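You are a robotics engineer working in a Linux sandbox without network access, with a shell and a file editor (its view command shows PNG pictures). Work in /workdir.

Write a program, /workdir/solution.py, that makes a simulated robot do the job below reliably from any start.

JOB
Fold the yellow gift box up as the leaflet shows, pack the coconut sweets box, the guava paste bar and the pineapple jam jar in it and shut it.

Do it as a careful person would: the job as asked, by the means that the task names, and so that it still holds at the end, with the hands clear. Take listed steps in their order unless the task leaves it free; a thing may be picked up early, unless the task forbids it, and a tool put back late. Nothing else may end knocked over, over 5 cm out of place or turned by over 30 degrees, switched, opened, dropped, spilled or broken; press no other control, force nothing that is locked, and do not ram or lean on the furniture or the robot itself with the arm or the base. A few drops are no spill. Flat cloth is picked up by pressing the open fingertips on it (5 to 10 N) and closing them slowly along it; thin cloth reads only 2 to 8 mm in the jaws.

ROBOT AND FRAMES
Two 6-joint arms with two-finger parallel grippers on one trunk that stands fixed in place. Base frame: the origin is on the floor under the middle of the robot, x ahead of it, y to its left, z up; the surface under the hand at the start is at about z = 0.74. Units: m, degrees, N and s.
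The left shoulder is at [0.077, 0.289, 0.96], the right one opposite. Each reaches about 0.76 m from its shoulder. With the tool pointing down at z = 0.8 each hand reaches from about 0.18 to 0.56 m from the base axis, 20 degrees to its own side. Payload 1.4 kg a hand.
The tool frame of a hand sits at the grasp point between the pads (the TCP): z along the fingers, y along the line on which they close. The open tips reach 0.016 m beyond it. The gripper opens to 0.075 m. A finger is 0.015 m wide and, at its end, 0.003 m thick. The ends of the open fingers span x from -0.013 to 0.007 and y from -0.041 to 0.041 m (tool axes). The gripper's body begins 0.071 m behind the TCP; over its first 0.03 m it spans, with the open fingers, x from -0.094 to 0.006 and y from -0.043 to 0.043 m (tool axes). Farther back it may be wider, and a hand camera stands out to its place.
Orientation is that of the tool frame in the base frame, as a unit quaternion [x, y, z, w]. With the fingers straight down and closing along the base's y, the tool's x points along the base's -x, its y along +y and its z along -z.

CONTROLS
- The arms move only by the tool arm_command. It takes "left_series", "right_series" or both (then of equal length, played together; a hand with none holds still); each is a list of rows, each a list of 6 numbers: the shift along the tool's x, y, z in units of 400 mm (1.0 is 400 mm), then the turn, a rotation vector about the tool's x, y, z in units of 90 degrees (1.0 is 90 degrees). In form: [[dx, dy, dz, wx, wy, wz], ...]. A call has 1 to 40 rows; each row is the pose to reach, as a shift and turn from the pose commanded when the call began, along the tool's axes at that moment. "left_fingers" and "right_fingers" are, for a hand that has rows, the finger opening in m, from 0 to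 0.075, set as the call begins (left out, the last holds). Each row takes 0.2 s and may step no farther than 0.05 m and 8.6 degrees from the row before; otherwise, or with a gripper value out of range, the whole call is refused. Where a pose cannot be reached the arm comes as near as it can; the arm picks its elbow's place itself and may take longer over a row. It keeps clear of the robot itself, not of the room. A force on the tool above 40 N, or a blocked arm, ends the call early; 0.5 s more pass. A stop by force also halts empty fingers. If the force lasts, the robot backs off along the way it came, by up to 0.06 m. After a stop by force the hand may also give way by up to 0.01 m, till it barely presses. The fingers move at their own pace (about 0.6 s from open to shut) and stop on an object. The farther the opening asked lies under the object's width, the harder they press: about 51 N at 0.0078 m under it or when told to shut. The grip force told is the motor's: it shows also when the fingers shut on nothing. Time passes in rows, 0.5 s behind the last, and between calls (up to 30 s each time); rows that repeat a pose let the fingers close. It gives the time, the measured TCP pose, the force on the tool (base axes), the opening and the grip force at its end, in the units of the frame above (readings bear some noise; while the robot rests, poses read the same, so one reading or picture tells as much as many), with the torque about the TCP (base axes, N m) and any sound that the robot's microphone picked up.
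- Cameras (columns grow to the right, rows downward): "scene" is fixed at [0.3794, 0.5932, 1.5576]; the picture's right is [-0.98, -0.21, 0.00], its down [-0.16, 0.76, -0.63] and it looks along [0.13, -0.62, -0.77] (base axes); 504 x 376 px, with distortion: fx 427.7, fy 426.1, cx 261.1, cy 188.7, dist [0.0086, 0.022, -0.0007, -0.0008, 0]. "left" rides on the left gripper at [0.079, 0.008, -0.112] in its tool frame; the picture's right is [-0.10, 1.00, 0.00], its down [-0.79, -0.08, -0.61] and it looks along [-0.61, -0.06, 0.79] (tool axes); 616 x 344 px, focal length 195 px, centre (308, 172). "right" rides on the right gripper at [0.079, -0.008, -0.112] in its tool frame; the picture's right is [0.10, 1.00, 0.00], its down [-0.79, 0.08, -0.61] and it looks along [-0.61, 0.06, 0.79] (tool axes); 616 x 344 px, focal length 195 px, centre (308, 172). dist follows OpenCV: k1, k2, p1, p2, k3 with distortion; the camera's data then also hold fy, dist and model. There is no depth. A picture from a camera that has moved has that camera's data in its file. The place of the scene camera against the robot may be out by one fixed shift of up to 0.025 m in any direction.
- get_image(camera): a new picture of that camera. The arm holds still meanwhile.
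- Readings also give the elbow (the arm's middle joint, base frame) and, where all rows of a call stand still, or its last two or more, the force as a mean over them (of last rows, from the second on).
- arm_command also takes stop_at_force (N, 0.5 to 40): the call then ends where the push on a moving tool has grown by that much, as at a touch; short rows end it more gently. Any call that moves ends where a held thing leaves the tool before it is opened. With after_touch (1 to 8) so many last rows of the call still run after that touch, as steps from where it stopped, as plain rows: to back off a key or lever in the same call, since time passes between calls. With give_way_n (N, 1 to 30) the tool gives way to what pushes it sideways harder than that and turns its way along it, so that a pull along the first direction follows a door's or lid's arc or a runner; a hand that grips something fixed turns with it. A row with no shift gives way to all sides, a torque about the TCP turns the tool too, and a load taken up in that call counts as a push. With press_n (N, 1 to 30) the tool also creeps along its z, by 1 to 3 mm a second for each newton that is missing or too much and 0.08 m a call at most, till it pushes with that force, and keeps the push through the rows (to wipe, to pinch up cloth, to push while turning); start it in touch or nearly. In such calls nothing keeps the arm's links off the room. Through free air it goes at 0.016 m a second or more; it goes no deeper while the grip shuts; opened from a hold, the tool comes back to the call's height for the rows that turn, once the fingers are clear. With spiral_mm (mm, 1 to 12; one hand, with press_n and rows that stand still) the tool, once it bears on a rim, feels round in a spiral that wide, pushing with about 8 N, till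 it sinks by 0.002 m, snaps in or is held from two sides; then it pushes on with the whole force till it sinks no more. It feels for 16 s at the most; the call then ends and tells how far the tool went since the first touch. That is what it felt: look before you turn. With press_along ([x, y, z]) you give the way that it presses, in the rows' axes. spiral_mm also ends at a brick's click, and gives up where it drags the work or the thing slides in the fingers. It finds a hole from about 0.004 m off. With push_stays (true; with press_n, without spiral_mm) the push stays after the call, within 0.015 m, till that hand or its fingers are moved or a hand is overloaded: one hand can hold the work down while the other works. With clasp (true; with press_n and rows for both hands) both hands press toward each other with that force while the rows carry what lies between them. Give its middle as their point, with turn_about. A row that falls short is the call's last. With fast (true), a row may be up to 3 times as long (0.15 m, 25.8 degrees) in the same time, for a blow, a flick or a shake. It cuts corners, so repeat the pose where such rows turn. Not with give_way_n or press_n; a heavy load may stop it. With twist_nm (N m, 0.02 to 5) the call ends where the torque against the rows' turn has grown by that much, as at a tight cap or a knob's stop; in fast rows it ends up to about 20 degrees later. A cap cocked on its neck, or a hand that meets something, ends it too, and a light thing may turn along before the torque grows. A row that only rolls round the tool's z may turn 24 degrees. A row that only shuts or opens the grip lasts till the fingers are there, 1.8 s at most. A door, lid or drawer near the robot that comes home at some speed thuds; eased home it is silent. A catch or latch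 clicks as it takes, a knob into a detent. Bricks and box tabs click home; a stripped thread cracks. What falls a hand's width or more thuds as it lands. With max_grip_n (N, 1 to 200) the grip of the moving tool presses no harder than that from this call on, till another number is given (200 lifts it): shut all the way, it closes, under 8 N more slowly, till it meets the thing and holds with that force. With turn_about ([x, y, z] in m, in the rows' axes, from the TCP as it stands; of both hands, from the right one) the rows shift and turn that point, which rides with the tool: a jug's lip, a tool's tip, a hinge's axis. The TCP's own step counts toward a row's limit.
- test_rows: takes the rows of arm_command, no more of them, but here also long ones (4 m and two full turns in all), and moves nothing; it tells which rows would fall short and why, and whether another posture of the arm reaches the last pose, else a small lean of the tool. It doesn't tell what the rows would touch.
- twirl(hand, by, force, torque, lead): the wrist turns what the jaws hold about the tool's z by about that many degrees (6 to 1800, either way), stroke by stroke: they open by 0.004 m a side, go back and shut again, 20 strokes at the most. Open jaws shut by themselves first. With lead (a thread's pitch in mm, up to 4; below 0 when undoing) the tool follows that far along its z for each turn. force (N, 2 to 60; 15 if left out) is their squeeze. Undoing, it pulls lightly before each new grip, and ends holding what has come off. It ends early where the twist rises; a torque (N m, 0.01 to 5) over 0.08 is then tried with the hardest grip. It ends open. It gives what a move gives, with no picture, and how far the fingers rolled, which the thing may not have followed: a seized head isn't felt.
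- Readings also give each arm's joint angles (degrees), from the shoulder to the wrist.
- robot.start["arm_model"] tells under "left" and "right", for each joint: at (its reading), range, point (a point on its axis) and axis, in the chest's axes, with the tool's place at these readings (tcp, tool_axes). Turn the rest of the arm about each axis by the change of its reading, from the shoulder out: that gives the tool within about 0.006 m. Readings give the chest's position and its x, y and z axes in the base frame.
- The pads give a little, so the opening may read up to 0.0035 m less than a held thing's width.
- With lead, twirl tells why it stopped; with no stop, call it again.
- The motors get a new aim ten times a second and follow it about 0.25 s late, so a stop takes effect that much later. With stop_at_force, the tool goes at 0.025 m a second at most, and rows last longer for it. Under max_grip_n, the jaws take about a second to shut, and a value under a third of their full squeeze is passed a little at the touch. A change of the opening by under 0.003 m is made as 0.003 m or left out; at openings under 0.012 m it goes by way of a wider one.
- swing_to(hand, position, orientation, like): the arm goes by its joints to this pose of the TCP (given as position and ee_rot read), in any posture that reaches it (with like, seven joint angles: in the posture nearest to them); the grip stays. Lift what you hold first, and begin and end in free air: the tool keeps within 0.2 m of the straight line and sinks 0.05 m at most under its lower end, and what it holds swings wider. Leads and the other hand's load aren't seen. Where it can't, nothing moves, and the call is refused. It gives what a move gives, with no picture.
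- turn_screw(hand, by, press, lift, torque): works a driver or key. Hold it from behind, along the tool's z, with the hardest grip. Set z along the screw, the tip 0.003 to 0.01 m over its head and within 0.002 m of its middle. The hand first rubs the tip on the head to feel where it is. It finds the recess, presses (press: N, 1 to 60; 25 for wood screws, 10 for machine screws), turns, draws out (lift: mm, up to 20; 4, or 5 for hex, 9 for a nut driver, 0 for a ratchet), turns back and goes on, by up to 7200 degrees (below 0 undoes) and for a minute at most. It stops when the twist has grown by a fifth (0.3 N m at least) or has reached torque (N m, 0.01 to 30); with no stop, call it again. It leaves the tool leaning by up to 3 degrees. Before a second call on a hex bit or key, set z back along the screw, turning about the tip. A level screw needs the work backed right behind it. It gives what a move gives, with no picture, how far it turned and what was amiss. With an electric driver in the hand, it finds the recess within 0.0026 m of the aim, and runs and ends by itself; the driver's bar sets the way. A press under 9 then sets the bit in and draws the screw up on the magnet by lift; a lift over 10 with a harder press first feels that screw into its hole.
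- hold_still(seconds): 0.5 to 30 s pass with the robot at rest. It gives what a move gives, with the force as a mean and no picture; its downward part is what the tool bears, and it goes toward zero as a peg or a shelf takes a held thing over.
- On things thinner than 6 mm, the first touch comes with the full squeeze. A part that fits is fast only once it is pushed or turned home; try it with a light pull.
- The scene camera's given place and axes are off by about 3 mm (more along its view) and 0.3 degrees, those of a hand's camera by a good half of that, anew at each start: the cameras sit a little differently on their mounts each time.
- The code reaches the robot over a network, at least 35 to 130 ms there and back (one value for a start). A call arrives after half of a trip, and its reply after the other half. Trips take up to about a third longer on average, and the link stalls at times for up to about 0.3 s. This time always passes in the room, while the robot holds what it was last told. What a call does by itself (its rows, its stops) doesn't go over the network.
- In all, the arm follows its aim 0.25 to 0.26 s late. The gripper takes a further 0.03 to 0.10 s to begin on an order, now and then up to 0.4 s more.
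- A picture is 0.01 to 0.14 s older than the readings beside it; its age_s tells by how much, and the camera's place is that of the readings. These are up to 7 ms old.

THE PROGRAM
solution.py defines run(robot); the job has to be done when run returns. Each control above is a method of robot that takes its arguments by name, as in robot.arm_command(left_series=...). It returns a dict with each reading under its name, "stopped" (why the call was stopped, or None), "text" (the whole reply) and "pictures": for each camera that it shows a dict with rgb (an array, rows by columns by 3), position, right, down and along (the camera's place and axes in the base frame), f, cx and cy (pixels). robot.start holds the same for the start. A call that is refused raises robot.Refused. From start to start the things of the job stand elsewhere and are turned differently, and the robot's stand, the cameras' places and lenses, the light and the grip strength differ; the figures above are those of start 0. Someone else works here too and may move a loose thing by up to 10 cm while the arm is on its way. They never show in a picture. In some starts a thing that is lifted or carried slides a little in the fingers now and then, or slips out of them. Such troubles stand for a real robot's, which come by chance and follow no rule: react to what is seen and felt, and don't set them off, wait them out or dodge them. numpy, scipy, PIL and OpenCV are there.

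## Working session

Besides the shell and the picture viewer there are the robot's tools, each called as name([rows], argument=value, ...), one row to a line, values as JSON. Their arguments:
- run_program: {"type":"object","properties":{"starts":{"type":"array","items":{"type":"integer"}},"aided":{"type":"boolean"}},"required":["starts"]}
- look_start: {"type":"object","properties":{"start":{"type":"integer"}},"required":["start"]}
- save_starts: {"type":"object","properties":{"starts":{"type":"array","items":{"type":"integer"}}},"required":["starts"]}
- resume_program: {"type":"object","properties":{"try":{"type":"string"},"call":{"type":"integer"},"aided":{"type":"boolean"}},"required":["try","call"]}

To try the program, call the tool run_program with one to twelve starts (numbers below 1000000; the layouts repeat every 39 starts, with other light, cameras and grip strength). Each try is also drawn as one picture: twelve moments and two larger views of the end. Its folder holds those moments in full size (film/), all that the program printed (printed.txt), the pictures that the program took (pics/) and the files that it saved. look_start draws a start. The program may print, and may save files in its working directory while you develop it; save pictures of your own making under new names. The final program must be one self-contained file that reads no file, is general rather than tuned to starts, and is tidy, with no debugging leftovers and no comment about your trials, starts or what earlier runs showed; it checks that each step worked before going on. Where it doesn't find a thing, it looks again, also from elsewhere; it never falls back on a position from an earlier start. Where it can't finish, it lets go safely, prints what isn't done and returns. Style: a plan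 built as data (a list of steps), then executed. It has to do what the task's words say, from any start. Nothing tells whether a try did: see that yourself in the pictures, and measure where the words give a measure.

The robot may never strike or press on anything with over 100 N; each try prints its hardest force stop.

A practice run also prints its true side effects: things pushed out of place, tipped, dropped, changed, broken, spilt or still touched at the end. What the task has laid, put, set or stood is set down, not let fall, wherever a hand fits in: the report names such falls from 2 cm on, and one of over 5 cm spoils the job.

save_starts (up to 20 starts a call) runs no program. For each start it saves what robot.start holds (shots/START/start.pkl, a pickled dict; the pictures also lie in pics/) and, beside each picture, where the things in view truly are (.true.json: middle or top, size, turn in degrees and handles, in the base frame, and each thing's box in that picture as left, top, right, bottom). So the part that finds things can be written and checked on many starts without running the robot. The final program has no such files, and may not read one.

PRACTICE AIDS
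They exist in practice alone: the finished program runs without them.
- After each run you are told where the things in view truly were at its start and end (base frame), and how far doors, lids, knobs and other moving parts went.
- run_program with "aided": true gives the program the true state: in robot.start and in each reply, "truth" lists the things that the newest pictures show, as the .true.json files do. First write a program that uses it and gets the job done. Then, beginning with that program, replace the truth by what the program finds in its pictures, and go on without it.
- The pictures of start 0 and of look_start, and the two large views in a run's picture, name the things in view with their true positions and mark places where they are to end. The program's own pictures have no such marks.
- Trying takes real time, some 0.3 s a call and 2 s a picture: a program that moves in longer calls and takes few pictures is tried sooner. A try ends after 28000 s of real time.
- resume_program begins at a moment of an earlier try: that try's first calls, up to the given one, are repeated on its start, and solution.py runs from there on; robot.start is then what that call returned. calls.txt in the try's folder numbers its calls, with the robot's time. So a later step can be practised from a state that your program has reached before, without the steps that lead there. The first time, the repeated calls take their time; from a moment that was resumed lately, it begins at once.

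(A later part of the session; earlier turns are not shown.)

```bash
cd /workdir && cat new/e_job.py
```

```text
# ------------------------------------------------------------------ moving, looking and holding

CAMERAS = ("left", "right", "scene")
PARK = {"left": poke((300, 345, 935), 10, -20, 160), "right": poke((330, -230, 930), 15, 20, 200)}

# A pinch on a panel: where the jaws sit on it; their opening; the way in, from far to near, as (farther out, tilt, off, up);
# the least angle at which the panel is taken; the angle at which it is then held; and how hard the hand bears down.
Grip = namedtuple("Grip", "hand panel r along slant camera off opening way_in least angle press", defaults=(0, None, 0))
OVER_WALL = ((38, 0, 0, 28), (36, 0, 3, 0))
CLEAR_OF_LID = ((44, 0, 26, 44), *OVER_WALL)
OVER_TUCK = ((78, 25, -30, 0), (70, 18, 6, 0), (33, 8, 4, 0))
FRONT = {h: Grip(h, "front", 25, -58 * s, -30 * s, -s, 0, 38, CLEAR_OF_LID, 70, 88, 3) for h, s in SIGN.items()}
TURNING = Grip("left", "front", 24, 25, 0, 1, 0, 38, OVER_WALL, 64)
SIDE = Grip("left", "left outer", 33, 12, 45, 1, -3.5, 30, CLEAR_OF_LID, press=7)
LID = {h: Grip(h, "lid", 100, 48 * s, 20 * s, s, 0, 66, OVER_TUCK, press=8) for h, s in SIGN.items()}


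class Job:
    """What is known of the box, and the means that all steps share."""

    def __init__(self, robot):
        self.rig = Rig(robot)
        self.box, self.edge = place(450, 100, 0), None
        self.angle = dict.fromkeys(PANELS, 0.0)
        self.loose = set()
        self.grip, self.slack, self.rest = None, np.eye(4), 0.0

    def crease(self, name):
        return self.box @ crease_frame(name, self.angle)

    def move(self, hand, path, opening=None, push=None, **options):
        path = path if isinstance(path, list) else [path]
        self.rig.move({hand: path}, None if opening is None else {hand: opening}, None if push is None else {hand: push}, **options)

    def check_free(self, hand, what, most):
        if self.rig.arm[hand].lag() > most:
            raise Trouble(f"{what} is caught on its way")

    def stay(self, hand, **options):
        self.move(hand, self.rig.arm[hand].goal, **options)

    def travel(self, hand, goal, opening=None):
        self.move(hand, self.rig.arm[hand].route(goal), opening, NO_PUSH, step=40, turn=8, hold=3)

    def park(self, hand):
        if gap(self.rig.arm[hand].goal, PARK[hand])[0] > 1:
            self.travel(hand, PARK[hand])

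    def look(self, *changed):
        """Find the box and its loose creases in new pictures. Changed creases may stand at any angle."""
        self.loose.update(changed)
        views = [self.rig.view(camera) for camera in CAMERAS]
        loose = {name: 12 if name in changed else 5 for name in sorted(self.loose - {self.grip and self.grip.panel})}
        fits = []
        for far in (0, 130):
            box, angle = search_box(views, self.box, self.angle, far, 45) if far else self.box, dict(self.angle)
            if changed:
                box = fit_box(views, box, angle, loose)[0]
            for name in changed:
                angle = scan_crease(views, box, angle, name)
            fits.append(fit_box(views, box, angle, loose))
            box, angle, agree, in_sight = max(fits, key=lambda fit: fit[2])
            if agree > max(60, 0.8 * in_sight):
                break
        if agree < max(60, 0.42 * in_sight):
            raise Trouble("the box can't be made out")
        self.box, self.angle = box, angle
        if self.grip:
            self.slack = inv(self.gripping(self.grip)) @ self.rig.arm[self.grip.hand].goal

    def approach(self, hand, hover, opening):
        """Go to a pose that depends on the box and look from there, until the box is where it was expected."""
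        for _ in range(3):
            goal = hover()
            self.travel(hand, goal, opening)
            self.look()
            if gap(goal, hover())[0] < 20:
                return
        raise Trouble("the box doesn't stay in its place")

    def gripping(self, grip, box=None, angle=None, out=0, tilt=0, off=0, up=0):
        angle = self.angle[grip.panel] if angle is None else angle
        crease = (self.box if box is None else box) @ crease_frame(grip.panel, self.angle)
        return shift(z=up) @ crease @ jaws(angle, grip.r + out, grip.along, grip.slant, grip.camera, grip.off + off, angle + tilt)

    def holding(self, box=None, angle=None):
        """Pose of the holding hand, for the box at a place and the held panel at an angle."""
        return self.gripping(self.grip, box, angle) @ self.slack

    def shut_on_card(self, hand, force=40):
        self.stay(hand, opening=0, hold=4, max_grip_n=force)
        if self.rig.arm[hand].width > 10:
            self.rig.wait(1.5)
        self.check_card(hand)

    def check_card(self, hand):
        if not 1 < self.rig.arm[hand].width < 14:
            raise Trouble(f"the {hand} hand has no card between its fingers")

    def pinch(self, grip):
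        def taken():
            return self.angle[grip.panel] + np.clip(grip.least - self.angle[grip.panel], 0, 0.65 * grip.opening - 10)

        self.approach(grip.hand, lambda: self.gripping(grip, None, taken(), *grip.way_in[0]), grip.opening)
        self.rest, self.angle[grip.panel] = self.angle[grip.panel], taken()
        self.move(grip.hand, [self.gripping(grip, None, None, *offsets) for offsets in grip.way_in[1:]])
        self.move(grip.hand, self.gripping(grip), step=12)
        self.grip, self.slack = grip, np.eye(4)
        self.shut_on_card(grip.hand)

    def bend(self, angle, press=1):
        """Turn the held panel about its crease."""
        angles = np.linspace(self.angle[self.grip.panel], angle, 5)[1:]
        self.move(self.grip.hand, [self.holding(angle=a) for a in angles], push=(0, 0, -press))
        self.angle[self.grip.panel] = angle

    def carry(self, goal):
        """Slide the held box to a place."""
        for _ in range(3):
            if np.all(np.less(gap(self.box, goal), (12, 5))):
                return
            self.park(OTHER[self.grip.hand])
            self.move(self.grip.hand, [self.holding(between(self.box, goal, s)) for s in (0.25, 0.5, 0.75, 1)], push=NO_PUSH)
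            self.check_card(self.grip.hand)
            self.box = goal
            self.look()
        raise Trouble("the box doesn't follow the hand")

    def release(self):
        """Let the held panel spring back, open the hand and take it off."""
        grip = self.grip
        if grip:
            sprung = grip.panel in self.loose
            self.bend(min(self.angle[grip.panel], self.rest + 12 if sprung else 180), 0)
            self.stay(grip.hand, opening=grip.opening, hold=2)
            self.grip = None
            self.move(grip.hand, [self.gripping(grip, None, None, *offsets) for offsets in grip.way_in[::-1]], step=15)
            if sprung:
                self.angle[grip.panel] = self.rest

    def clear(self):
        """Park both hands, the holding one last."""
        if self.grip:
            self.park(OTHER[self.grip.hand])
            self.release()
        for hand in HANDS:
            self.park(hand)

    def hold(self, grip, goal):
        """Hold the box by a grip at a place."""
        if self.grip is not grip:
            self.clear()
            self.pinch(grip)
        if grip.angle and grip.panel in self.loose:
            self.bend(grip.angle)
        self.carry(goal)
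        self.stay(grip.hand, push=(0, 0, -grip.press))

    def withdraw(self):
        """Let go of whatever is held, back both hands off the work and park them."""
        for hand in sorted(HANDS, key=lambda h: bool(self.grip and self.grip.hand == h)):
            arm = self.rig.arm[hand]
            with suppress(Trouble):
                if self.grip and self.grip.hand == hand:
                    self.release()
                elif gap(arm.goal, PARK[hand])[0] > 1:
                    self.stay(hand, opening=max(arm.width + 12, 25) if arm.width > 1 else 0, push=NO_PUSH, hold=3)
                    self.move(hand, shift(z=35) @ arm.goal @ shift(z=-45), step=15)
            with suppress(Trouble):
                self.park(hand)
        self.grip = None


# ------------------------------------------------------------------ measuring the arms

SURVEY = {"left": ((330, 230, 920, 30, -40, 70), (350, 150, 880, 60, 40, 120), (550, 60, 870, 25, 30, -110),
                   (430, 140, 920, 60, -20, -100), (460, 110, 910, 50, -100, 180), (330, 260, 890, 65, -80, -80)),
          "right": ((380, -20, 890, 65, -30, -170), (360, -70, 900, 60, -40, -50), (480, 100, 920, 25, 50, -30),
                    (400, 70, 870, 70, 30, 160), (410, -130, 890, 60, 80, -70), (440, 80, 930, 50, 110, 150))}
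Sight = namedtuple("Sight", "arm q heading view")


def locate_camera(view, blank):
    """The pose of a picture's camera against the flat blank, or None."""
    expected = view.given
    for start in (expected, blank @ inv(search_box([view], blank, {}, 90, 15)) @ expected):
        view.given = start
        _, _, agree, in_sight = fit_box([view], blank, {}, reaches=(30, 24, 16, 16, 10, 6, 4, 3, 3), doubt=(0.01, 0.01))
        if agree > max(60, 0.85 * in_sight):
            return inv(blank) @ view.T
    return None


def fit_arms(job, sights, seen, blank):
    """Set the arms' errors and the blank's place from the cameras' poses against it. Gives the misfit."""
    def misses(x):
        job.rig.arm["left"].errors, job.rig.arm["right"].errors = x[3:].reshape(2, -1) * ERROR_SPREAD
        job.box = place(*(planar(blank) + x[:3] * (12, 12, 0.5)))
        offsets = [arm.mount @ inv(arm.camera(q, heading)) @ job.box @ camera @ inv(arm.mount)
                   for (arm, q, heading, _), camera in zip(sights, seen) if camera is not None]
        return np.r_[np.ravel([np.r_[D[:3, 3] / 0.001, rotvec(D) / 0.003] for D in offsets]), x]

    return np.std(misses(least_squares(misses, np.zeros(3 + 2 * len(ERROR_SPREAD)), x_scale="jac", ftol=1e-4).x))


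def find_blank(views, near):
    """The blank's place in the clearest view that shows it, and that view."""
    for view in sorted(views, key=lambda view: -np.sum(view.card)):
        blank, _, agree, in_sight = fit_box([view], search_box([view], near, {}, 180, 60), {})
        if agree > max(60, 0.85 * in_sight):
            return blank, view
    raise Trouble("the blank is nowhere to be seen")


def find_table_edge(views):
    """How far ahead (mm) the table begins: the straight step in colour on which most views agree."""
    xs, steps = np.arange(260, 350), []
    points = np.stack(np.meshgrid(xs / 1000, np.arange(-0.4, 0.5, 0.004), [TABLE]), -1)[:, :, 0]
    for view in views:
        shades, seen = view.shades_at(points)
        shades = shades[np.all(seen & sample(view.bare, view.project(points)[0], 0), 1), :, :3]
        if len(shades) >= 10:
            steps.append(norm(np.median(shades[:, 4:] - shades[:, :-4], 0), axis=1))
    if not steps:
        raise Trouble("the table's edge is hidden")
    return xs[np.argmax(np.sum(np.sqrt(steps), 0)) + 2]


def measure_arms(job):
    """Look at the flat blank from many sides, to learn the errors of the joints and the cameras' places."""
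    rig, sights, overviews = job.rig, [], []
    for arm in rig.arm.values():
        arm.errors = np.zeros(len(ERROR_SPREAD))
    rig.move({hand: rig.arm[hand].route(PARK[hand]) for hand in HANDS}, step=40, turn=8, hold=3)
    for hand, arm in rig.arm.items():
        for station in SURVEY[hand]:
            job.travel(hand, poke(station[:3], *station[3:]), 75)
            sights.append(Sight(arm, arm.q, arm.heading, rig.view(hand, (20, 4))))
            overviews.append(rig.view("scene", (15, 0.3)))
        job.park(hand)
    blank, overview = find_blank(overviews, job.box)
    job.box, seen = blank, [None] * len(sights)
    for _ in range(3):
        for i, (arm, q, heading, view) in enumerate(sights):
            view.given = arm.camera(q, heading)
            seen[i] = locate_camera(view, job.box) if seen[i] is None else seen[i]
        misfit = fit_arms(job, sights, seen, blank)
    for arm in rig.arm.values():
        arm.goal = arm.pose()
    scene = locate_camera(overview, job.box)
    if misfit > 2.5 or sum(camera is None for camera in seen) > 2 or scene is None:
        raise Trouble("the views of the blank disagree")
    rig.scene = job.box @ scene
    for arm, q, heading, view in sights:
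        view.T = arm.camera(q, heading)
    job.edge = find_table_edge([overview] + [sight.view for sight in sights])
```

```bash
cd /workdir && cat new/f_fold.py
```

```text
# ------------------------------------------------------------------ folding the tray

def edge_grip(job):
    """The grip that suits the blank's turn for lifting its front wall at the table's edge."""
    yaw = planar(job.box)[2]
    if yaw > 1:
        return Grip("left", "front", 22, 45, np.interp(yaw, (0, 39), (-22, -3)), -1, 0, 56, OVER_WALL, 63)
    return Grip("right", "front", 22, 45, np.interp(yaw, (-25, 0), (20, 30)), 1, 0, 56, OVER_WALL, 63)


def drag_to_edge(job):
    """Draw the blank under two fingertips until its front wall stands out over the table's edge."""
    def at(height):
        spot = 1000 * apply(job.box, (0.045, 0, 0))
        heading = np.degrees(np.arctan2(spot[1] - 300, spot[0] - 60))
        return poke(spot + (0, 0, height), 24, heading, heading + 180)

    def miss():
        x, y, yaw = planar(job.box)
        turned = max(yaw, -18)
        return np.array([job.edge - 17 + np.dot(cs((yaw + turned) / 2), (97.5, -45)) - x, np.clip(y, 105, 150) - y, turned - yaw])

    gain = 1.2
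    for _ in range(7):
        if np.all(np.abs(miss()) < (9, 25, 14)):
            return
        job.approach("left", lambda: at(60), 74)
        before, stroke = planar(job.box), miss() * min(gain, 130 / norm(miss()))
        path = [place(*(before + stroke * s)) @ inv(job.box) @ at(3) for s in (0.5, 1)]
        job.move("left", at(18), hold=2)
        job.move("left", at(3), step=6)
        job.stay("left", push=np.r_[unit(stroke[:2]), -6])
        job.move("left", path, push=np.r_[2.5 * unit(stroke[:2]), -6], step=15)
        job.move("left", [path[-1], shift(z=57) @ path[-1]], push=NO_PUSH, hold=3)
        job.box = place(*(before + 0.7 * stroke))
        job.look()
        gain = np.clip(norm(stroke[:2]) / (norm((planar(job.box) - before)[:2]) + 1), 1, 1.45)
    raise Trouble("the blank doesn't follow the fingers")


def start_front(job):
    """Squeeze the front wall from its free edge against the base, and roll the hand so that the wall rises."""
    drag_to_edge(job)
    grip = edge_grip(job)
    hand, arm = grip.hand, job.rig.arm[grip.hand]

    def at(r, height, roll, opening):
        tilt = 66 + min(job.angle["front"], 10) + roll
        return job.crease("front") @ jaws(0, r, grip.along, grip.slant, grip.camera, -height, tilt, -grip.camera * opening / 2)

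    job.park(OTHER[hand])
    job.approach(hand, lambda: at(-7, 65, 8, 75), 75)
    job.move(hand, at(-7, 18, 0, 75), hold=3)
    job.move(hand, at(-7, 2, 0, 75), step=6)
    job.stay(hand, push=(0, 0, -13), hold=2)
    job.stay(hand, opening=0, hold=8, max_grip_n=8)
    job.loose.add("front")
    for r, roll in ((-7, 15), (-6, 30), (-4, 48), (-3, 66)):
        if 25 < arm.width < 66:
            job.move(hand, at(r, 2, roll, arm.width), turn=3, hold=0)
    job.rig.wait(4)
    job.stay(hand, opening=75, hold=3)
    job.move(hand, at(-3, 30, 50, 75), push=NO_PUSH, hold=0)
    job.move(hand, job.gripping(grip, None, grip.least, *grip.way_in[0]), hold=3)
    job.look("front")


def raise_front(job):
    """Pinch the front wall and bend it well past upright."""
    job.pinch(edge_grip(job))
    job.bend(100, 2)
    job.rig.wait(8)
    job.rest = 52
    job.bend(72)
    job.look()
    job.carry(place(420, 170, -15))
    job.release()
    job.look("front")


def raise_back(job):
    """Pin the base with one hand, and push the back wall over with the other, so far that it springs back to upright."""
    def finger(at, lean=55):
        return job.crease("back") @ poke(at, lean, 180, -90)

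    def pin(height):
        return job.box @ poke((-20, 0, height), 40, 0, -90)

    def push_over(angle, lean, force, slope):
        job.move("right", finger(polar(63, angle, 0, 3), lean), push=job.crease("back")[:3, :3] @ way(slope) * force, step=8, hold=0)

    job.approach("right", lambda: finger((230, 0, 70)), 0)
    start = job.angle["back"]
    if start < 8:
        job.move("left", shift(z=42) @ job.holding(angle=job.rest - 22))
        job.move("right", finger((220, 0, 14)), hold=2)
        job.move("right", finger((190, 0, 6)), step=12)
        job.move("left", job.holding(angle=job.rest - 4), step=10)
        job.angle["front"] = job.rest - 4
    job.release()
    job.move("left", pin(85), opening=0)
    job.move("left", pin(25), hold=2)
    job.move("left", pin(3), step=8)
    job.stay("left", push=(0, 0, -12))
    if start < 52:
        lifting = {15: finger(polar(200, 15) + (-16, 0, -19)), 30: finger(polar(200, 30) + (-16, 0, -19)),
                   45: finger(polar(175, 45)), **{a: finger(polar(171, a), 62) for a in (60, 75, 90, 105, 118)}}
        job.move("right", [finger((225, 0, 20))] * (start >= 8) + [T for a, T in lifting.items() if a > start - 8], step=20)
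        job.rig.wait(5)
        job.move("right", [finger(polar(173, a), 62) for a in (100, 85, 70, 50)], step=20, hold=0)
        job.angle["back"] = 58
    job.move("right", finger(polar(150, 35), 66), step=20, hold=3)
    job.look("back")
    job.move("right", finger(polar(63, 54, 0, 10), 66), step=20)
    for angle, force, slope in ((75, 2, 165), (95, 2.4, 185), (115, 2.8, 205), (132, 3.2, 222), (140, 4.5, 244)):
        push_over(angle, np.clip(180 - angle, 50, 66), force, slope)
    job.move("left", [pin(3), pin(3) @ shift(z=-65), job.box @ poke((-120, 0, 72), 33, 0, -90), job.box @ poke((-175, 0, 75), 18, 0, -90)],
             push=NO_PUSH, step=15)
    for angle, force, slope in ((146, 8, 250), (151, 13.5, 252)):
        push_over(angle, 48, force, slope)
    job.rig.wait(20)
    push_over(140, 50, 3, 244)
    job.move("right", [finger(polar(63, a, 0, 8), 60) for a in (125, 105, 75)], push=NO_PUSH)
    job.move("right", [finger((75, 0, 80), 60), finger((130, 0, 130), 45)])
    job.angle.update({"back": 88, "left back ear": -12, "right back ear": -12})
    job.loose.add("lid")
    job.look("back")


def fold_flap(job, name):
    """Sweep an ear or a wing round with the fingertips, so far that it springs back to square."""
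    side, kind = name.split(" ", 1)
    s = SIGN[side]
    u, radii, force, first, last = {"front ear": (-78.5, (36, 36, 36), 0, (44, 95, 100), (42, 105, 100)),
                                    "back ear": (78.5, (36, 36, 36), 0, (53, 78, 135), (52, 55, 105)),
                                    "wing": (169.5, (30, 26, 35), 3.4, (60, 85, 100), (62, 55, 70))}[kind]

    def at(angle, r=None, off=4, up=0):
        r = r or np.interp(angle, (45, 95, 150), radii)
        point = 1000 * apply(crease_frame(name, job.angle), polar(r, angle, -s * u, off) / 1000) + (0, 0, up)
        lean, heading, camera = (np.interp(angle, (30, 130), pair) for pair in zip(first, last))
        return job.box @ poke(point, lean, -s * heading, s * camera)

    start = min(job.angle[name], 0)
    job.approach(side, lambda: at(start, 88, 15, 30 if force else 70), 0)
    job.move(side, at(start, 75, 28, 10), hold=0)
    job.move(side, [at(start, radii[0] + 4, 28), at(start, radii[0] + 2, 10)], step=12)
    for angles in np.array_split(np.linspace(start + 10, 158, 12), 3):
        push = job.crease(name)[:3, :3] @ way(angles[-1] + 90) * force * (0.45 + angles[-1] / 280)
        job.move(side, [at(a) for a in angles], step=12, push=push, hold=0)
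    job.rig.wait(5)
    job.move(side, [at(a) for a in (138, 118, 98, 78)] + [at(78, off=25), at(78, off=55, up=30 if force else 50)], step=15, push=NO_PUSH)
    if kind == "wing":
        job.move(side, [at(70, 75, 55, 30), job.box @ poke((-35, s * 65, 140), 25, 0, 180)], hold=3)
    job.angle[name] = 88
    job.look(name)
    job.loose.discard(name)


def at_side(job, side, point, lean, opening=0):
    """Hand pose at a side wall: the inner fingertip at a point (outward of the crease, and up), leaning outward."""
    s = SIGN[side]
    R = rot("x", -s * lean) @ rot("y", -24)
    return job.box @ aim((-15, s * (98.2 + point[0]), point[1]), R @ (0, 0, -1), R @ (-1, 0, 0), -s * opening / 2)


def on_inner_wall(outer, rolled, r, off=1.5):
    """Point on the inner half of a side wall, as the outer half rises and the inner one rolls over."""
    turns = np.array([cs(outer), cs(outer + rolled / 2), cs(outer + rolled), cs(outer + rolled - 90)])
    return (0, CARD / 2) + np.array([51.1, 6.9, r, off]) @ turns


def raise_side(job, side):
    """Tilt the box so that the fingertips get under a side wall, and push that wall upright."""
    s, holder = SIGN[side], OTHER[side]
    far_edge = job.box @ shift(y=-200 * s)
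    tilted = shift(z=6) @ far_edge @ pose(R=rot("x", 7 * s)) @ inv(far_edge) @ job.box
    job.approach(side, lambda: at_side(job, side, (135, 70), 45), 0)
    job.move(holder, job.holding(tilted, job.rest - 10 if "front" in job.loose else None), push=NO_PUSH)
    job.move(side, at_side(job, side, (125, 12), 45), hold=2)
    job.move(side, at_side(job, side, (92, 6), 45), step=12)
    job.move(holder, job.holding(), step=10, push=(0, 0, -3))
    points = [108 * np.array(cs(a)) - (15, 18) for a in (20, 35)] + [on_inner_wall(a, 12, 26, 3.5) for a in (45, 60, 75, 90)]
    job.move(side, [at_side(job, side, point, 45) for point in points], step=15)
    job.move(side, [at_side(job, side, on_inner_wall(a, 5, 26, off), 45) for a, off in ((70, 4), (50, 6), (40, 25))], step=20)
    job.angle[side + " outer"] = 45
    job.look(side + " outer")


def square_back(job, side):
    """Nudge the back wall by the lid's wing, until its ear lies low and the wing still lets the side wall pass."""
    def at(u, v=108):
        return job.box @ poke((u, SIGN[side] * v, 110), 50, -SIGN[side] * 80, SIGN[side] * 130)

    def room():
        return 1000 * apply(panel_poses(job.angle)["lid"], (0.157, 0, CARD / 1000))[0] - 51

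    def nudge(start, end):
        job.move(side, [at(30, 205), at(start, 175), at(start)], opening=0)
        job.move(side, at(end), step=12)
        job.move(side, [at(start), at(start, 190), at(20, 215)], step=15, hold=3)
        job.angle["back"] = max(job.angle["back"], 86)
        job.look()

    for u in (64, 57, 50, 43):
        if room() > 9:
            nudge(room() + 84, u)
    if room() < 2:
        nudge(22, 57)


def toward_box(job, side, across, down):
    return job.box[:3, :3] @ (0, -SIGN[side] * across, -down)


def shut_like_book(job, side, across, *stages):
    """Close the hand with one fingertip on the inner half of a side wall and the other low on its outer half."""
    for rolled, r, low, down in stages:
        tip = on_inner_wall(90, rolled, r)
        span = np.array([2.5, low]) - tip
        lean = min(45, np.degrees(np.arctan2(-span[1], span[0])))
        job.move(side, at_side(job, side, tip, lean, norm(span)), norm(span), toward_box(job, side, across, down), step=8, max_grip_n=25)


def roll_straight(job, side):
    """Push a straight side wall upright and roll its inner half over the ears, spreading the fingers meanwhile."""
    outer = min(job.angle[side + " outer"], 48)
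    job.approach(side, lambda: at_side(job, side, on_inner_wall(outer, 0, 45, 30), 45), 0)
    job.move(side, [at_side(job, side, on_inner_wall(a, 8, 25, off), 45) for a, off in ((outer, 10), (max(outer, 60), 3.5))], step=15)
    for outer, rolled, opening, force in ((75, 10, 12, 1.5), (90, 15, 24, 2), (90, 40, 36, 2.5), (90, 65, 46, 3)):
        job.move(side, at_side(job, side, on_inner_wall(outer, rolled, 24, 2), 45, opening), opening,
                 toward_box(job, side, *force * np.array(cs(outer + rolled - 90))), step=12, hold=0)
        job.check_free(side, "the side wall", 17)
    shut_like_book(job, side, 0, (90, 24, 22, 4), (110, 25, 20, 5), (125, 27, 18, 5), (140, 29, 16, 6), (155, 32, 14, 6))


def roll_curled(job, side):
    """Straddle a side wall that is curled already, push it upright with the outer fingertip and roll it over the ears."""
    def at(outer, opening=62, off=2):
        return at_side(job, side, np.array([33, off, opening]) @ [cs(outer), cs(outer - 90), cs(135)], 45, opening)

    job.approach(side, lambda: shift(z=55) @ at(45, off=30), 62)
    job.look(side + " outer")
    job.move(side, [at(45, off=30), at(45, off=8)], step=12)
    for outer, opening in ((55, 62), (68, 56), (80, 50), (90, 44)):
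        job.move(side, at(outer, opening), opening, toward_box(job, side, 3, 0), step=8, hold=0)
    shut_like_book(job, side, 2, (105, 26, 33, 1), (125, 27, 30, 3), (140, 29, 24, 5), (155, 32, 16, 6))


def sink_tabs(job, side):
    """Squeeze the rolled wall flat, then slide the fingers down it in a light grip, so that the tabs find their slots."""
    def at(height):
        return at_side(job, side, (-3.5, height), 0)

    def slide(*forces):
        for force in forces:
            if not job.rig.clicks:
                job.move(side, at(4), push=(0, 0, -13), hold=2, max_grip_n=force)
        job.move(side, at(7), push=NO_PUSH, hold=2)

    for _ in range(3):
        job.move(side, at(5), push=(0, 0, -6), step=6)
        job.stay(side, opening=0, hold=2, max_grip_n=15)
        job.move(side, at(11), push=NO_PUSH, hold=4, max_grip_n=60)
        slide(12, 7)
        if job.rig.clicks:
            break
        job.move(side, at(14), 18, hold=2)
        job.stay(side, opening=0, hold=5, max_grip_n=10)
        if job.rig.arm[side].width < 11.5:
            slide(10)
            break
    job.stay(side, opening=28, hold=2)
    job.move(side, [at(40), at_side(job, side, (-3.5, 72), 22)], step=15)


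def lock_side(job, side):
    """Roll a side wall over and, if need be, press on its top until the tabs click into their slots."""
    job.look(side + " outer")
    if job.angle[side + " outer"] < 72:
        job.rig.clicks = 0
        square_back(job, side)
        (roll_curled if job.angle[side + " inner"] > 45 else roll_straight)(job, side)
        sink_tabs(job, side)
    job.angle.update(side_wall(side, *LOCKED))
    for force in (7, 11, None):
        job.travel(side, at_side(job, side, (-10, 85), 45), 0)
        job.look(side + " outer")
        if job.angle[side + " outer"] < 72 or job.angle[side + " inner"] < 45:
            raise Trouble("the wall sprang back")
        if job.rig.clicks:
            break
        if force is None:
            raise Trouble("the tabs did not click")
        job.move(side, at_side(job, side, (-15, 58), 45))
        job.move(side, at_side(job, side, (-15, 45), 45), push=toward_box(job, side, -1.5, force), step=4, hold=4)
    job.angle.update({**side_wall(side, *LOCKED), side + " front ear": 90, side + " back ear": 90}, front=89, back=89)
    job.loose -= {"front", "back", side + " outer"}
```

```bash
cd /workdir && cat new/g_pack.py new/h_shut.py new/i_plan.py new/z_dev.py
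```

```text
# ------------------------------------------------------------------ packing

SURE, LIKELY = 0.55, 0.33


def over_box(job):
    return job.box @ poke((-45, 0, 130), 22, 0, 180)


def slot_of(job, good):
    return job.box @ shift(3, good.slot, CARD)


def is_packed(job, good, thing):
    """Whether a thing stands in the box with room left for the others and for the lid's flaps."""
    foot = 1000 * apply(inv(job.box) @ thing, foot_of(good)[0])
    return np.all(np.abs(foot[:, :2] - (3, 0)) < (48, 83)) and abs(foot[:, 1].mean() - good.slot) < 12


def find(job, good):
    """Look for a thing from above: on the board, around it and in the box. Gives its pose and the view."""
    found = []
    for vantage, near, far in ((poke((500, -205, 885), 15, 10, -90), pose((0.51, -0.21, 0.75)), 170),
                               (poke((470, -90, 895), 15, 30, -90), pose((0.48, -0.06, 0.745)), 140),
                               (over_box(job), job.box @ shift(z=CARD), 90),
                               (poke((480, -290, 895), 22, -20, -90), pose((0.51, -0.24, 0.745)), 190)):
        job.travel("right", vantage, good.size[1] + 22)
        view = job.rig.view("right")
        found.append((*search_good(view, good, near, far), view))
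        if found[-1][1] > SURE:
            break
    thing, score, view = max(found, key=lambda sight: sight[1])
    if score < LIKELY:
        raise Trouble(f"the {good.name} is nowhere to be seen")
    return thing, view


def on_good(thing, tilt=0):
    """Hand pose on a thing: leaning along it with the camera behind, so that it fits under the open lid."""
    return thing @ shift(z=11) @ pose(R=rot("x", tilt)) @ poke((8, 0, 0), 40, 0, 180)


def choose_grasp(job, good, thing):
    """The turn against a thing and the sideways tilt with which the hand best reaches it."""
    arm = job.rig.arm["right"]
    heading = planar(job.box)[2] if apply(inv(job.box), thing[:3, 3])[1] > -0.15 else 60
    turn = heading - planar(thing)[2]
    turn = turn if good is JAR else 180 * np.round(turn / 180)
    options = [(turn + flip + skew, tilt) for flip in (0, 180) for skew in (0, -6, 6) for tilt in range(-16, 17, 4)]
    options.sort(key=lambda o: abs(o[1]) + 1.3 * abs((o[0] - turn + 90) % 180 - 90) + abs(o[0] - turn) / 20)
    for turn, tilt in options:
        if all(arm.reach(shift(z=z) @ on_good(thing @ pose(R=rot("z", turn)), tilt), arm.q0)[1] > 7 for z in (0, 60)):
            return pose(R=rot("z", turn)), tilt
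    raise Trouble(f"the {good.name} is out of reach")


def is_held(job, good):
    return abs(job.rig.arm["right"].width - good.size[1]) <= 5


def move_good(job, good, path, **options):
    job.move("right", path, load=good.size[1] - 5, **options)
    if not is_held(job, good):
        raise Trouble(f"the {good.name} is not held in the fingers")


def pick_up(job, good, thing, above):
    """Take a thing by its sides, after a second look from close by, and tell where it stood."""
    turn, tilt = choose_grasp(job, good, thing)
    job.travel("right", shift(-15, 0, 95) @ on_good(thing @ turn, tilt))
    job.move("right", shift(z=60) @ on_good(thing @ turn, tilt), hold=3)
    close = job.rig.view("right")
    (thing, score), (other, rival) = fit_good([above, close], good, thing), search_good(close, good, thing, 40)
    if score < LIKELY or gap(thing, other)[0] > 12 and rival > score + 0.1:
        raise Trouble(f"the {good.name} is no longer in its place")
    job.move("right", shift(z=abs(tilt) / 5) @ on_good(thing @ turn, tilt), step=12, hold=2)
    job.stay("right", opening=0, hold=8, max_grip_n=22)
    move_good(job, good, shift(z=8) @ job.rig.arm["right"].goal, push=(0, 0, 0.8), step=2, hold=3)
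    return thing


def bring_to_slot(job, good, outside):
    """Carry a held thing low to the box, lift it over the right wall and lower it into its place."""
    def carry(*spots, **options):
        move_good(job, good, [on_good(T) for T in spots], **options)

    move_good(job, good, shift(z=37 if outside else 4) @ job.rig.arm["right"].goal, step=15)
    if outside:
        carry(job.box @ shift(-20, -165, 52), hold=3)
        job.look()
        carry(job.box @ shift(-15, -140, 76), job.box @ shift(-12, -52, 76), job.box @ shift(-5, -52, 45), step=18)
        carry(job.box @ shift(0, -52, 18), step=12, hold=0)
    carry(shift(z=12) @ slot_of(job, good), step=18)
    carry(slot_of(job, good), push=(0, 0, -1), step=6, hold=2)


def set_down(job, good):
    """Lower a thing that is still held until it meets what lies under it."""
    arm = job.rig.arm["right"]
    while is_held(job, good) and arm.lag() < 12:
        job.move("right", shift(z=-6) @ arm.goal, push=NO_PUSH, hold=2)


def pack(job, good):
    """Fetch a thing, set it down in the box and see that it stands in its place."""
    thing = pick_up(job, good, *find(job, good))
    try:
        bring_to_slot(job, good, apply(inv(job.box), thing[:3, 3])[1] < -0.1)
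    except Trouble:
        set_down(job, good)
        raise
    job.stay("right", opening=good.size[1] + 8, push=NO_PUSH, hold=2)
    job.move("right", [slot_of(job, good) @ poke(at, 40, 0, 180) for at in ((3, 0, 40), (-20, 0, 90))] + [over_box(job)], step=15, hold=3)
    job.look()
    thing, score = search_good(job.rig.view("right"), good, slot_of(job, good), 30)
    if score < LIKELY or not is_packed(job, good, thing):
        raise Trouble(f"the {good.name} is not in its place in the box")


# ------------------------------------------------------------------ shutting

def fold_tuck(job):
    """Pinch the tuck flap and roll it toward the front."""
    def at(angle, tilt=0, r=34):
        return job.crease("tuck") @ jaws(angle, r, -28, -28, -1, 0, angle + tilt)

    job.approach("right", lambda: at(job.angle["tuck"] + 5, 20, 72), 34)
    start, back = job.angle["tuck"] + 5, job.box[:3, 0]
    job.move("right", at(start, 10), step=12)
    job.shut_on_card("right")
    job.angle["lid"] = 3
    job.move("right", [at(a) for a in np.linspace(start, 88, 6)[1:3]], push=back * 1.8)
    job.move("right", [at(a) for a in np.linspace(start, 88, 6)[3:]], push=back * 2.2, hold=2)
    job.rig.wait(15)
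    job.move("right", [at(70), at(55)], push=NO_PUSH)
    job.stay("right", opening=26, hold=2)
    job.move("right", at(55, r=75), step=15)
    job.angle["tuck"] = 52
    job.look("tuck")


def on_lid(lid, r):
    """Point on the lid's outer face, in the box."""
    return np.array([57.5, 10, 53.4]) + r * way(90 + lid) + CARD / 2 * way(lid)


def on_tuck(lid, tuck, off=0):
    return on_lid(lid, 108.5) - CARD / 2 * way(lid) + 29 * way(90 + lid + tuck) + (CARD / 2 + off) * way(lid + tuck)


def straddle(job, near, far, lean=None, opening=None):
    """Hand pose and opening with one fingertip at a point and the other at, or toward, a point farther back."""
    span = far - near
    lean = np.degrees(np.arctan2(span[2], span[0])) if lean is None else lean
    opening = opening or norm(span)
    fingers = rot(way(lean), -np.interp(lean, (-24, 30), (22, 0))) @ way(lean - 90)
    return job.box @ aim(near, fingers, (0, 1, 0), -opening / 2), opening


def moment(angle, rest):
    """What a crease takes to be bent to an angle (N mm)."""
    return min((3.7 if rest > 20 else 8) * (angle - rest) + 20, 130 + 0.5 * angle)


def shut_lid(job):
    """Squeeze the tuck flap against the lid, and swing both down till the flap is inside the front wall."""
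    def wide(lid, tuck, lean=-24, off=0):
        return straddle(job, on_tuck(lid, tuck, off), on_lid(lid, 82.5), lean, 44)[0]

    job.approach("left", lambda: wide(job.angle["lid"], job.angle["tuck"], -5, 40), 44)
    start, rest, turn = job.angle["lid"], job.angle["tuck"], job.box[:3, :3]
    job.move("left", wide(start, rest, off=12))
    for lid, tuck in ((start, rest), (start + 3, max(rest, 70)), (start + 5, 88), (start + 5, 103)):
        lever = 29 * way(90 + lid + tuck)
        levers = np.array([lever, lever + 108.5 * way(90 + lid)])
        u, z = np.linalg.solve(np.c_[-levers[:, 2], levers[:, 0]], [moment(tuck, rest), moment(lid, start)])
        job.move("left", wide(lid, tuck), push=turn @ (u, 0, z), step=8)
    for lid, tuck, along in ((14, 112, 7), (14, 126, 8), (14, 140, 8), (30, 140, 4.5), (45, 140, 3), (60, 140, 2), (72, 140, 1.5)):
        swing = (lid > 14) * moment(lid, start) / 130
        lid = max(lid, start + 8)
        job.move("left", *straddle(job, on_tuck(lid, tuck), on_lid(lid, 82.5)),
                 turn @ (-along * way(90 + lid) - swing * way(lid)), step=8, max_grip_n=30)
        if job.rig.arm["left"].lag() > 22:
            job.move("left", *straddle(job, on_tuck(14, 126), on_lid(14, 82.5)), NO_PUSH, step=8)
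            job.move("left", [wide(14, 103), wide(14, 80, off=12), wide(14, 50, -5, 40)], 44, step=8)
            raise Trouble("the lid is caught on its way")
    for u, z, lid, force in ((-40, 58, 75, 2), (-50, 60, 75, 2.2), (-62, 63, 76, 2.4), (-75, 66, 77, 2.6), (-79, 62, 84, 3.5),
                             (-80, 56, 91, 5), (-80, 56, 91, 9)):
        job.move("left", *straddle(job, np.array([u, 10, z]), on_lid(lid, 82.5)), (0, 0, -force), step=6)
    job.rig.wait(5)
    job.move("left", shift(z=70) @ job.rig.arm["left"].goal, push=NO_PUSH)
    job.angle.update(lid=89, tuck=90)
    job.park("left")
    job.look("lid")


def press_lid(job):
    """Press on the lid near its front edge with the fingertips."""
    def at(height):
        return job.box @ poke((-35, 0, height), 20, 0, 180)

    job.approach("right", lambda: at(125), 0)
    job.move("right", at(70))
    job.move("right", at(53), push=(0, 0, -8), step=4, hold=5)
    job.move("right", at(125), push=NO_PUSH)
    job.park("right")
    job.look("lid")


# ------------------------------------------------------------------ the plan

ATTEMPTS = 3

# A step's action runs with the box at a place; grip brings it there and, if held is set, holds it meanwhile.
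# The step is done once its creases stand at least at the given angles.
Step = namedtuple("Step", "text action arguments grip place held creases", defaults=((), None, None, True, {}))
HELD_LEFT = dict(grip=FRONT["left"], place=place(435, 212, 5))
HELD_RIGHT = dict(grip=FRONT["right"], place=place(450, 155, 5))
PACKING = dict(place=place(410, 110, 32), held=False)

PLAN = [
    Step("measure the arms", measure_arms),
    Step("start the front wall's crease", start_front, creases={"front": 28}),
    Step("raise the front wall", raise_front, creases={"front": 40}),
    Step("raise the back wall", raise_back, (), TURNING, place(378, 255, -90), creases={"back": 83}),
    Step("turn the box toward the robot", Job.release, (), TURNING, place(445, 195, -5)),
    *[Step(f"fold the {ear} in", fold_flap, (ear,), **hold, creases={ear: 55})
      for side, hold in (("right", HELD_LEFT), ("left", HELD_RIGHT)) for ear in (side + " back ear", side + " front ear")],
    Step("raise the left wall", raise_side, ("left",), **HELD_RIGHT, creases={"left outer": 25}),
    Step("lock the left wall", lock_side, ("left",), **HELD_RIGHT),
    Step("raise the right wall", raise_side, ("right",), **HELD_LEFT, creases={"right outer": 25}),
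    Step("lock the right wall", lock_side, ("right",), **HELD_LEFT),
    Step("pack the coconut sweets box", pack, (COCONUT,), FRONT["left"], **PACKING),
    Step("pack the guava paste bar", pack, (GUAVA,), SIDE, **PACKING),
    Step("pack the pineapple jam jar", pack, (JAR,), SIDE, **PACKING),
    Step("turn the box back", Job.release, (), SIDE, place(400, 30, 0)),
    Step("fold the right wing in", fold_flap, ("right wing",), LID["left"], place(400, 30, 0), creases={"right wing": 78}),
    Step("fold the left wing in", fold_flap, ("left wing",), LID["right"], place(400, 30, 0), creases={"left wing": 78}),
    Step("fold the tuck flap", fold_tuck, (), SIDE, place(430, 120, -10), creases={"tuck": 38}),
    Step("shut the lid", shut_lid, (), SIDE, place(415, 125, 45), False, {"lid": 78, "tuck": 38}),
    Step("press the lid home", press_lid, creases={"lid": 84}),
]


def prepare(job, step):
    if step.grip and (step.held or np.any(np.greater(gap(job.box, step.place), (25, 8)))):
        job.hold(step.grip, step.place)
    if not step.held:
        job.clear()


def check(job, step):
    for name, least in step.creases.items():
        if job.angle[name] < least:
            raise Trouble(f"the {name} crease stands at only {job.angle[name]:.0f} degrees")


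def attempt(job, step):
    """Try a step once, and tell whether it is done. After a trouble, let go and see how far it has come."""
    try:
        prepare(job, step)
        step.action(job, *step.arguments)
        check(job, step)
        return True
    except Trouble as trouble:
        print(f"{step.text}: {trouble}")
    job.withdraw()
    if step.creases:
        with suppress(Trouble):
            job.look(*step.creases)
            check(job, step)
            return True
    return False


def run(robot):
    job = Job(robot)
    for k, step in enumerate(PLAN):
        if not any(attempt(job, step) for _ in range(ATTEMPTS)):
            print("Not done:", "; ".join(step.text for step in PLAN[k:]))
            return
    job.withdraw()
    print("The box is folded, packed and shut.")
# ---- development aids
import pickle, time
NAMES={'front':'front wall','back':'back wall','lid':'lid','tuck':'tuck flap'}
for _w in HANDS: NAMES.update({_w+' front ear':_w+' front ear',_w+' back ear':_w+' back ear',_w+' outer':_w+' outer wall',_w+' top':_w+' wall top',_w+' inner':_w+' inner wall',_w+' wing':_w+' lid wing'})
def short(k): return k if ' ' not in k else k[0].upper()+''.join(w[0] for w in k.split()[1:])
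def true_angles(things):
    T={t['name']:t for t in things or []}; return {k:T['yellow gift box '+v]['now'] for k,v in NAMES.items() if 'yellow gift box '+v in T}
def true_box(things):
    T={t['name']:t for t in things or []}; P=[];Q=[]
    known={'front wall':(-56.5,0),'back wall':(56.5,0),'left outer wall':(0,98.2),'right outer wall':(0,-98.2)}
    for n,p in known.items():
        if 'yellow gift box '+n in T: P.append(p); Q.append(T['yellow gift box '+n]['pivot'][:2])
    if 'yellow gift box' in T: P.append((0,0)); Q.append(T['yellow gift box']['centre'][:2])
    if len(P)<2: return None
    P=np.array(P)@[1,1j];Q=np.array(Q)@[1,1j]*1000
    a=np.angle(np.sum((Q-Q.mean())*np.conj(P-P.mean()))); t=Q.mean()-P.mean()*np.exp(1j*a)
    return place(t.real,t.imag,np.degrees(a))
import sys
DETAIL=[]
def both(*a): note(*a); print(*a)
def note(*a): DETAIL.append(' '.join(map(str,a)))
np.set_printoptions(precision=2, suppress=True, linewidth=200)
class Spy:
    def __init__(s,robot): s.robot=robot; s.start=robot.start; s.Refused=robot.Refused; s.log=[]; s.n=0; s.truth=robot.start.get('truth'); s.job=None; s.marks={}; s.step=''; s.t=0
    def __getattr__(s,name):
        def call(**kw):
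            r=getattr(s.robot,name)(**kw); s.n+=1; s.truth=r.get('truth',s.truth); s.t=r.get('t',s.t)
            f=sys._getframe(1); where=[]
            while f: where+=[(f.f_code.co_name,f.f_lineno)]; f=f.f_back
            where=[w for w in where if w[0] not in('call','follow','move','stay','<listcomp>','<genexpr>','view','wait')]; where=where[:[w[0] for w in where].index('attempt')] if 'attempt' in [w[0] for w in where] else where[:1]
            J=s.job; e=dict(n=s.n,name=name,step=s.step,where=where,r=dict(r),kw={k:v for k,v in kw.items() if not k.endswith('series')})
            if 'pictures' in r: e['r']['pictures']={c:dict(p,rgb=cv2.imencode('.png',p['rgb'])[1]) for c,p in r['pictures'].items()}
            if J: e.update(gauge=getattr(J,'gauge',np.eye(4)),box=J.box,angle=dict(J.angle),loose=set(J.loose),grip=J.grip and tuple(J.grip),scene=J.rig.scene,arm={h:dict(goal=a.goal,errors=a.errors.copy(),heading=a.heading,q=a.q,push=a.push,width=a.width,mount=a.mount) for h,a in J.rig.arm.items()})
            s.log.append(e)
            if r.get('stopped') or 'out of reach' in r['text']: note('  !',s.n,(r['stopped'] or 'reach')[:50],where[-1:])
            return r
        return call
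    def save(s): open('detail.txt','w').write('\n'.join(DETAIL)+'\n'); pickle.dump(s.log,open('log.pkl','wb')); pickle.dump(s.marks,open('marks.pkl','wb'))
def angles_text(A,names=None): return ' '.join('%s%.0f'%(short(k),v) for k,v in A.items() if (abs(v)>1.5 if names is None else k in names))
GRIPS=lambda: [*FRONT.values(),TURNING,SIDE,*LID.values()]
class Dev(Job):
    def look(s,*changed):
        spy=s.rig.robot
        if type(spy.robot).__name__=='Mock': s.loose.update(changed); s.angle['front']=max(s.angle['front'],41*('front' in changed)); return
        Job.look(s,*changed); B=true_box(spy.truth); A=true_angles(spy.truth)
        if B is not None:
            s.gauge=getattr(s,'gauge',np.eye(4)); d=planar(s.box)-planar(s.gauge@B); bad={k:s.angle[k]-v for k,v in A.items() if abs(s.angle[k]-v)>(5 if k in('front','back','lid','tuck') else 25 if k not in changed else 18)}
            if norm(d[:2])>6 or abs(d[2])>2 or bad: note('  look',spy.n,d.round(),angles_text(bad))
_search,_fit=search_good,fit_good
def _report(kind,good,T,score):
    J=SPY[0].job; J.gauge=getattr(J,'gauge',np.eye(4)); t=[t for t in SPY[0].truth or [] if t['name']==good.name]
    d=np.r_[1000*(T[:3,3]-apply(J.gauge,t[0]['centre']))+(0,0,good.size[2]/2),0 if good is JAR else (planar(T)[2]-t[0]['yaw']+90)%180-90].round().astype(int).tolist() if t else None
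    if score<.6 or d and norm(d[:2])>7: note('  ',kind,SPY[0].n,good.name[:4],'%.2f'%score,d)
def search_good(view,good,near,far):
    if SPY and type(SPY[0].robot).__name__=='Mock': return (near if far<=40 else SPY[0].robot.good(good.name)),1
    r=_search(view,good,near,far)
    if SPY and far!=40: _report('search',good,*r)
    return r
def fit_good(views,good,T):
    if SPY and type(SPY[0].robot).__name__=='Mock': return T,1
    r=_fit(views,good,T)
    if SPY and len(views)>1: _report('fit',good,*r)
    return r
SPY=[]
def freeze(J): return pickle.dumps(dict(job={k:(tuple(v) if k=='grip' and v else v) for k,v in J.__dict__.items() if k!='rig'},rig={k:v for k,v in J.rig.__dict__.items() if k not in('robot','reply','arm')},arm={h:dict(a.__dict__) for h,a in J.rig.arm.items()}))
def thaw(spy,blob):
    S=pickle.loads(blob); J=Dev.__new__(Dev); J.__dict__.update(S['job']); J.rig=rig=Rig.__new__(Rig); rig.__dict__.update(S['rig'],robot=spy,reply=spy.start,arm={})
    if J.grip: J.grip=next((g for g in GRIPS() if tuple(g)[:2]+tuple(g)[3:6]==J.grip[:2]+J.grip[3:6]),None) or Grip(*J.grip)
    for h,d in S['arm'].items(): rig.arm[h]=Arm.__new__(Arm); rig.arm[h].__dict__.update(d)
    return J
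def dev_run(robot,last=99,run=None,first=0,attempts=3,at=None):
    spy=Spy(robot); SPY.append(spy)
    if run: spy.n,blob=pickle.load(open(f'/workdir/runs/{run}/marks.pkl','rb'))[first]; J=thaw(spy,blob)
    else: J=Dev(spy)
    if at:
        e=next(e for e in pickle.load(open(f'/workdir/runs/{run}/log.pkl','rb')) if e['n']==at); J.box,J.angle,J.loose,J.grip=e['box'],e['angle'],e['loose'],None; spy.n=at; spy.job=J; J.rig.clicks=0
        for h,a in J.rig.arm.items(): a.read(spy.start); a.heading=e['arm'][h]['heading']
        J.rig.resync(HANDS)
    spy.job=J
    try:
        for k,step in list(enumerate(PLAN))[first:last+1]:
            spy.step=k; spy.marks[k]=(spy.n,freeze(J)); before=true_angles(spy.truth)
            for _ in range(attempts):
                ok=attempt(J,step); B=true_box(spy.truth); A=true_angles(spy.truth)
                if k==0 and B is not None: J.gauge=J.box@inv(B); note('gauge',planar(J.box)-planar(B),J.edge)
                (note if ok else both)(k,'ok' if ok else 'FAIL','n%d t%d'%(spy.n,spy.t),'' if B is None else '(%d,%d,%d)'%tuple(planar(B)),angles_text(A,[n for n in A if abs(A[n]-before.get(n,A[n]))>2 or n in step.creases]))
                if ok: break
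            else: return
            spy.marks[k+1]=(spy.n,freeze(J))
        if last==99: J.withdraw(); print('END',spy.n,spy.t,'lid est %.1f'%J.angle['lid'])
    finally: spy.save()
```

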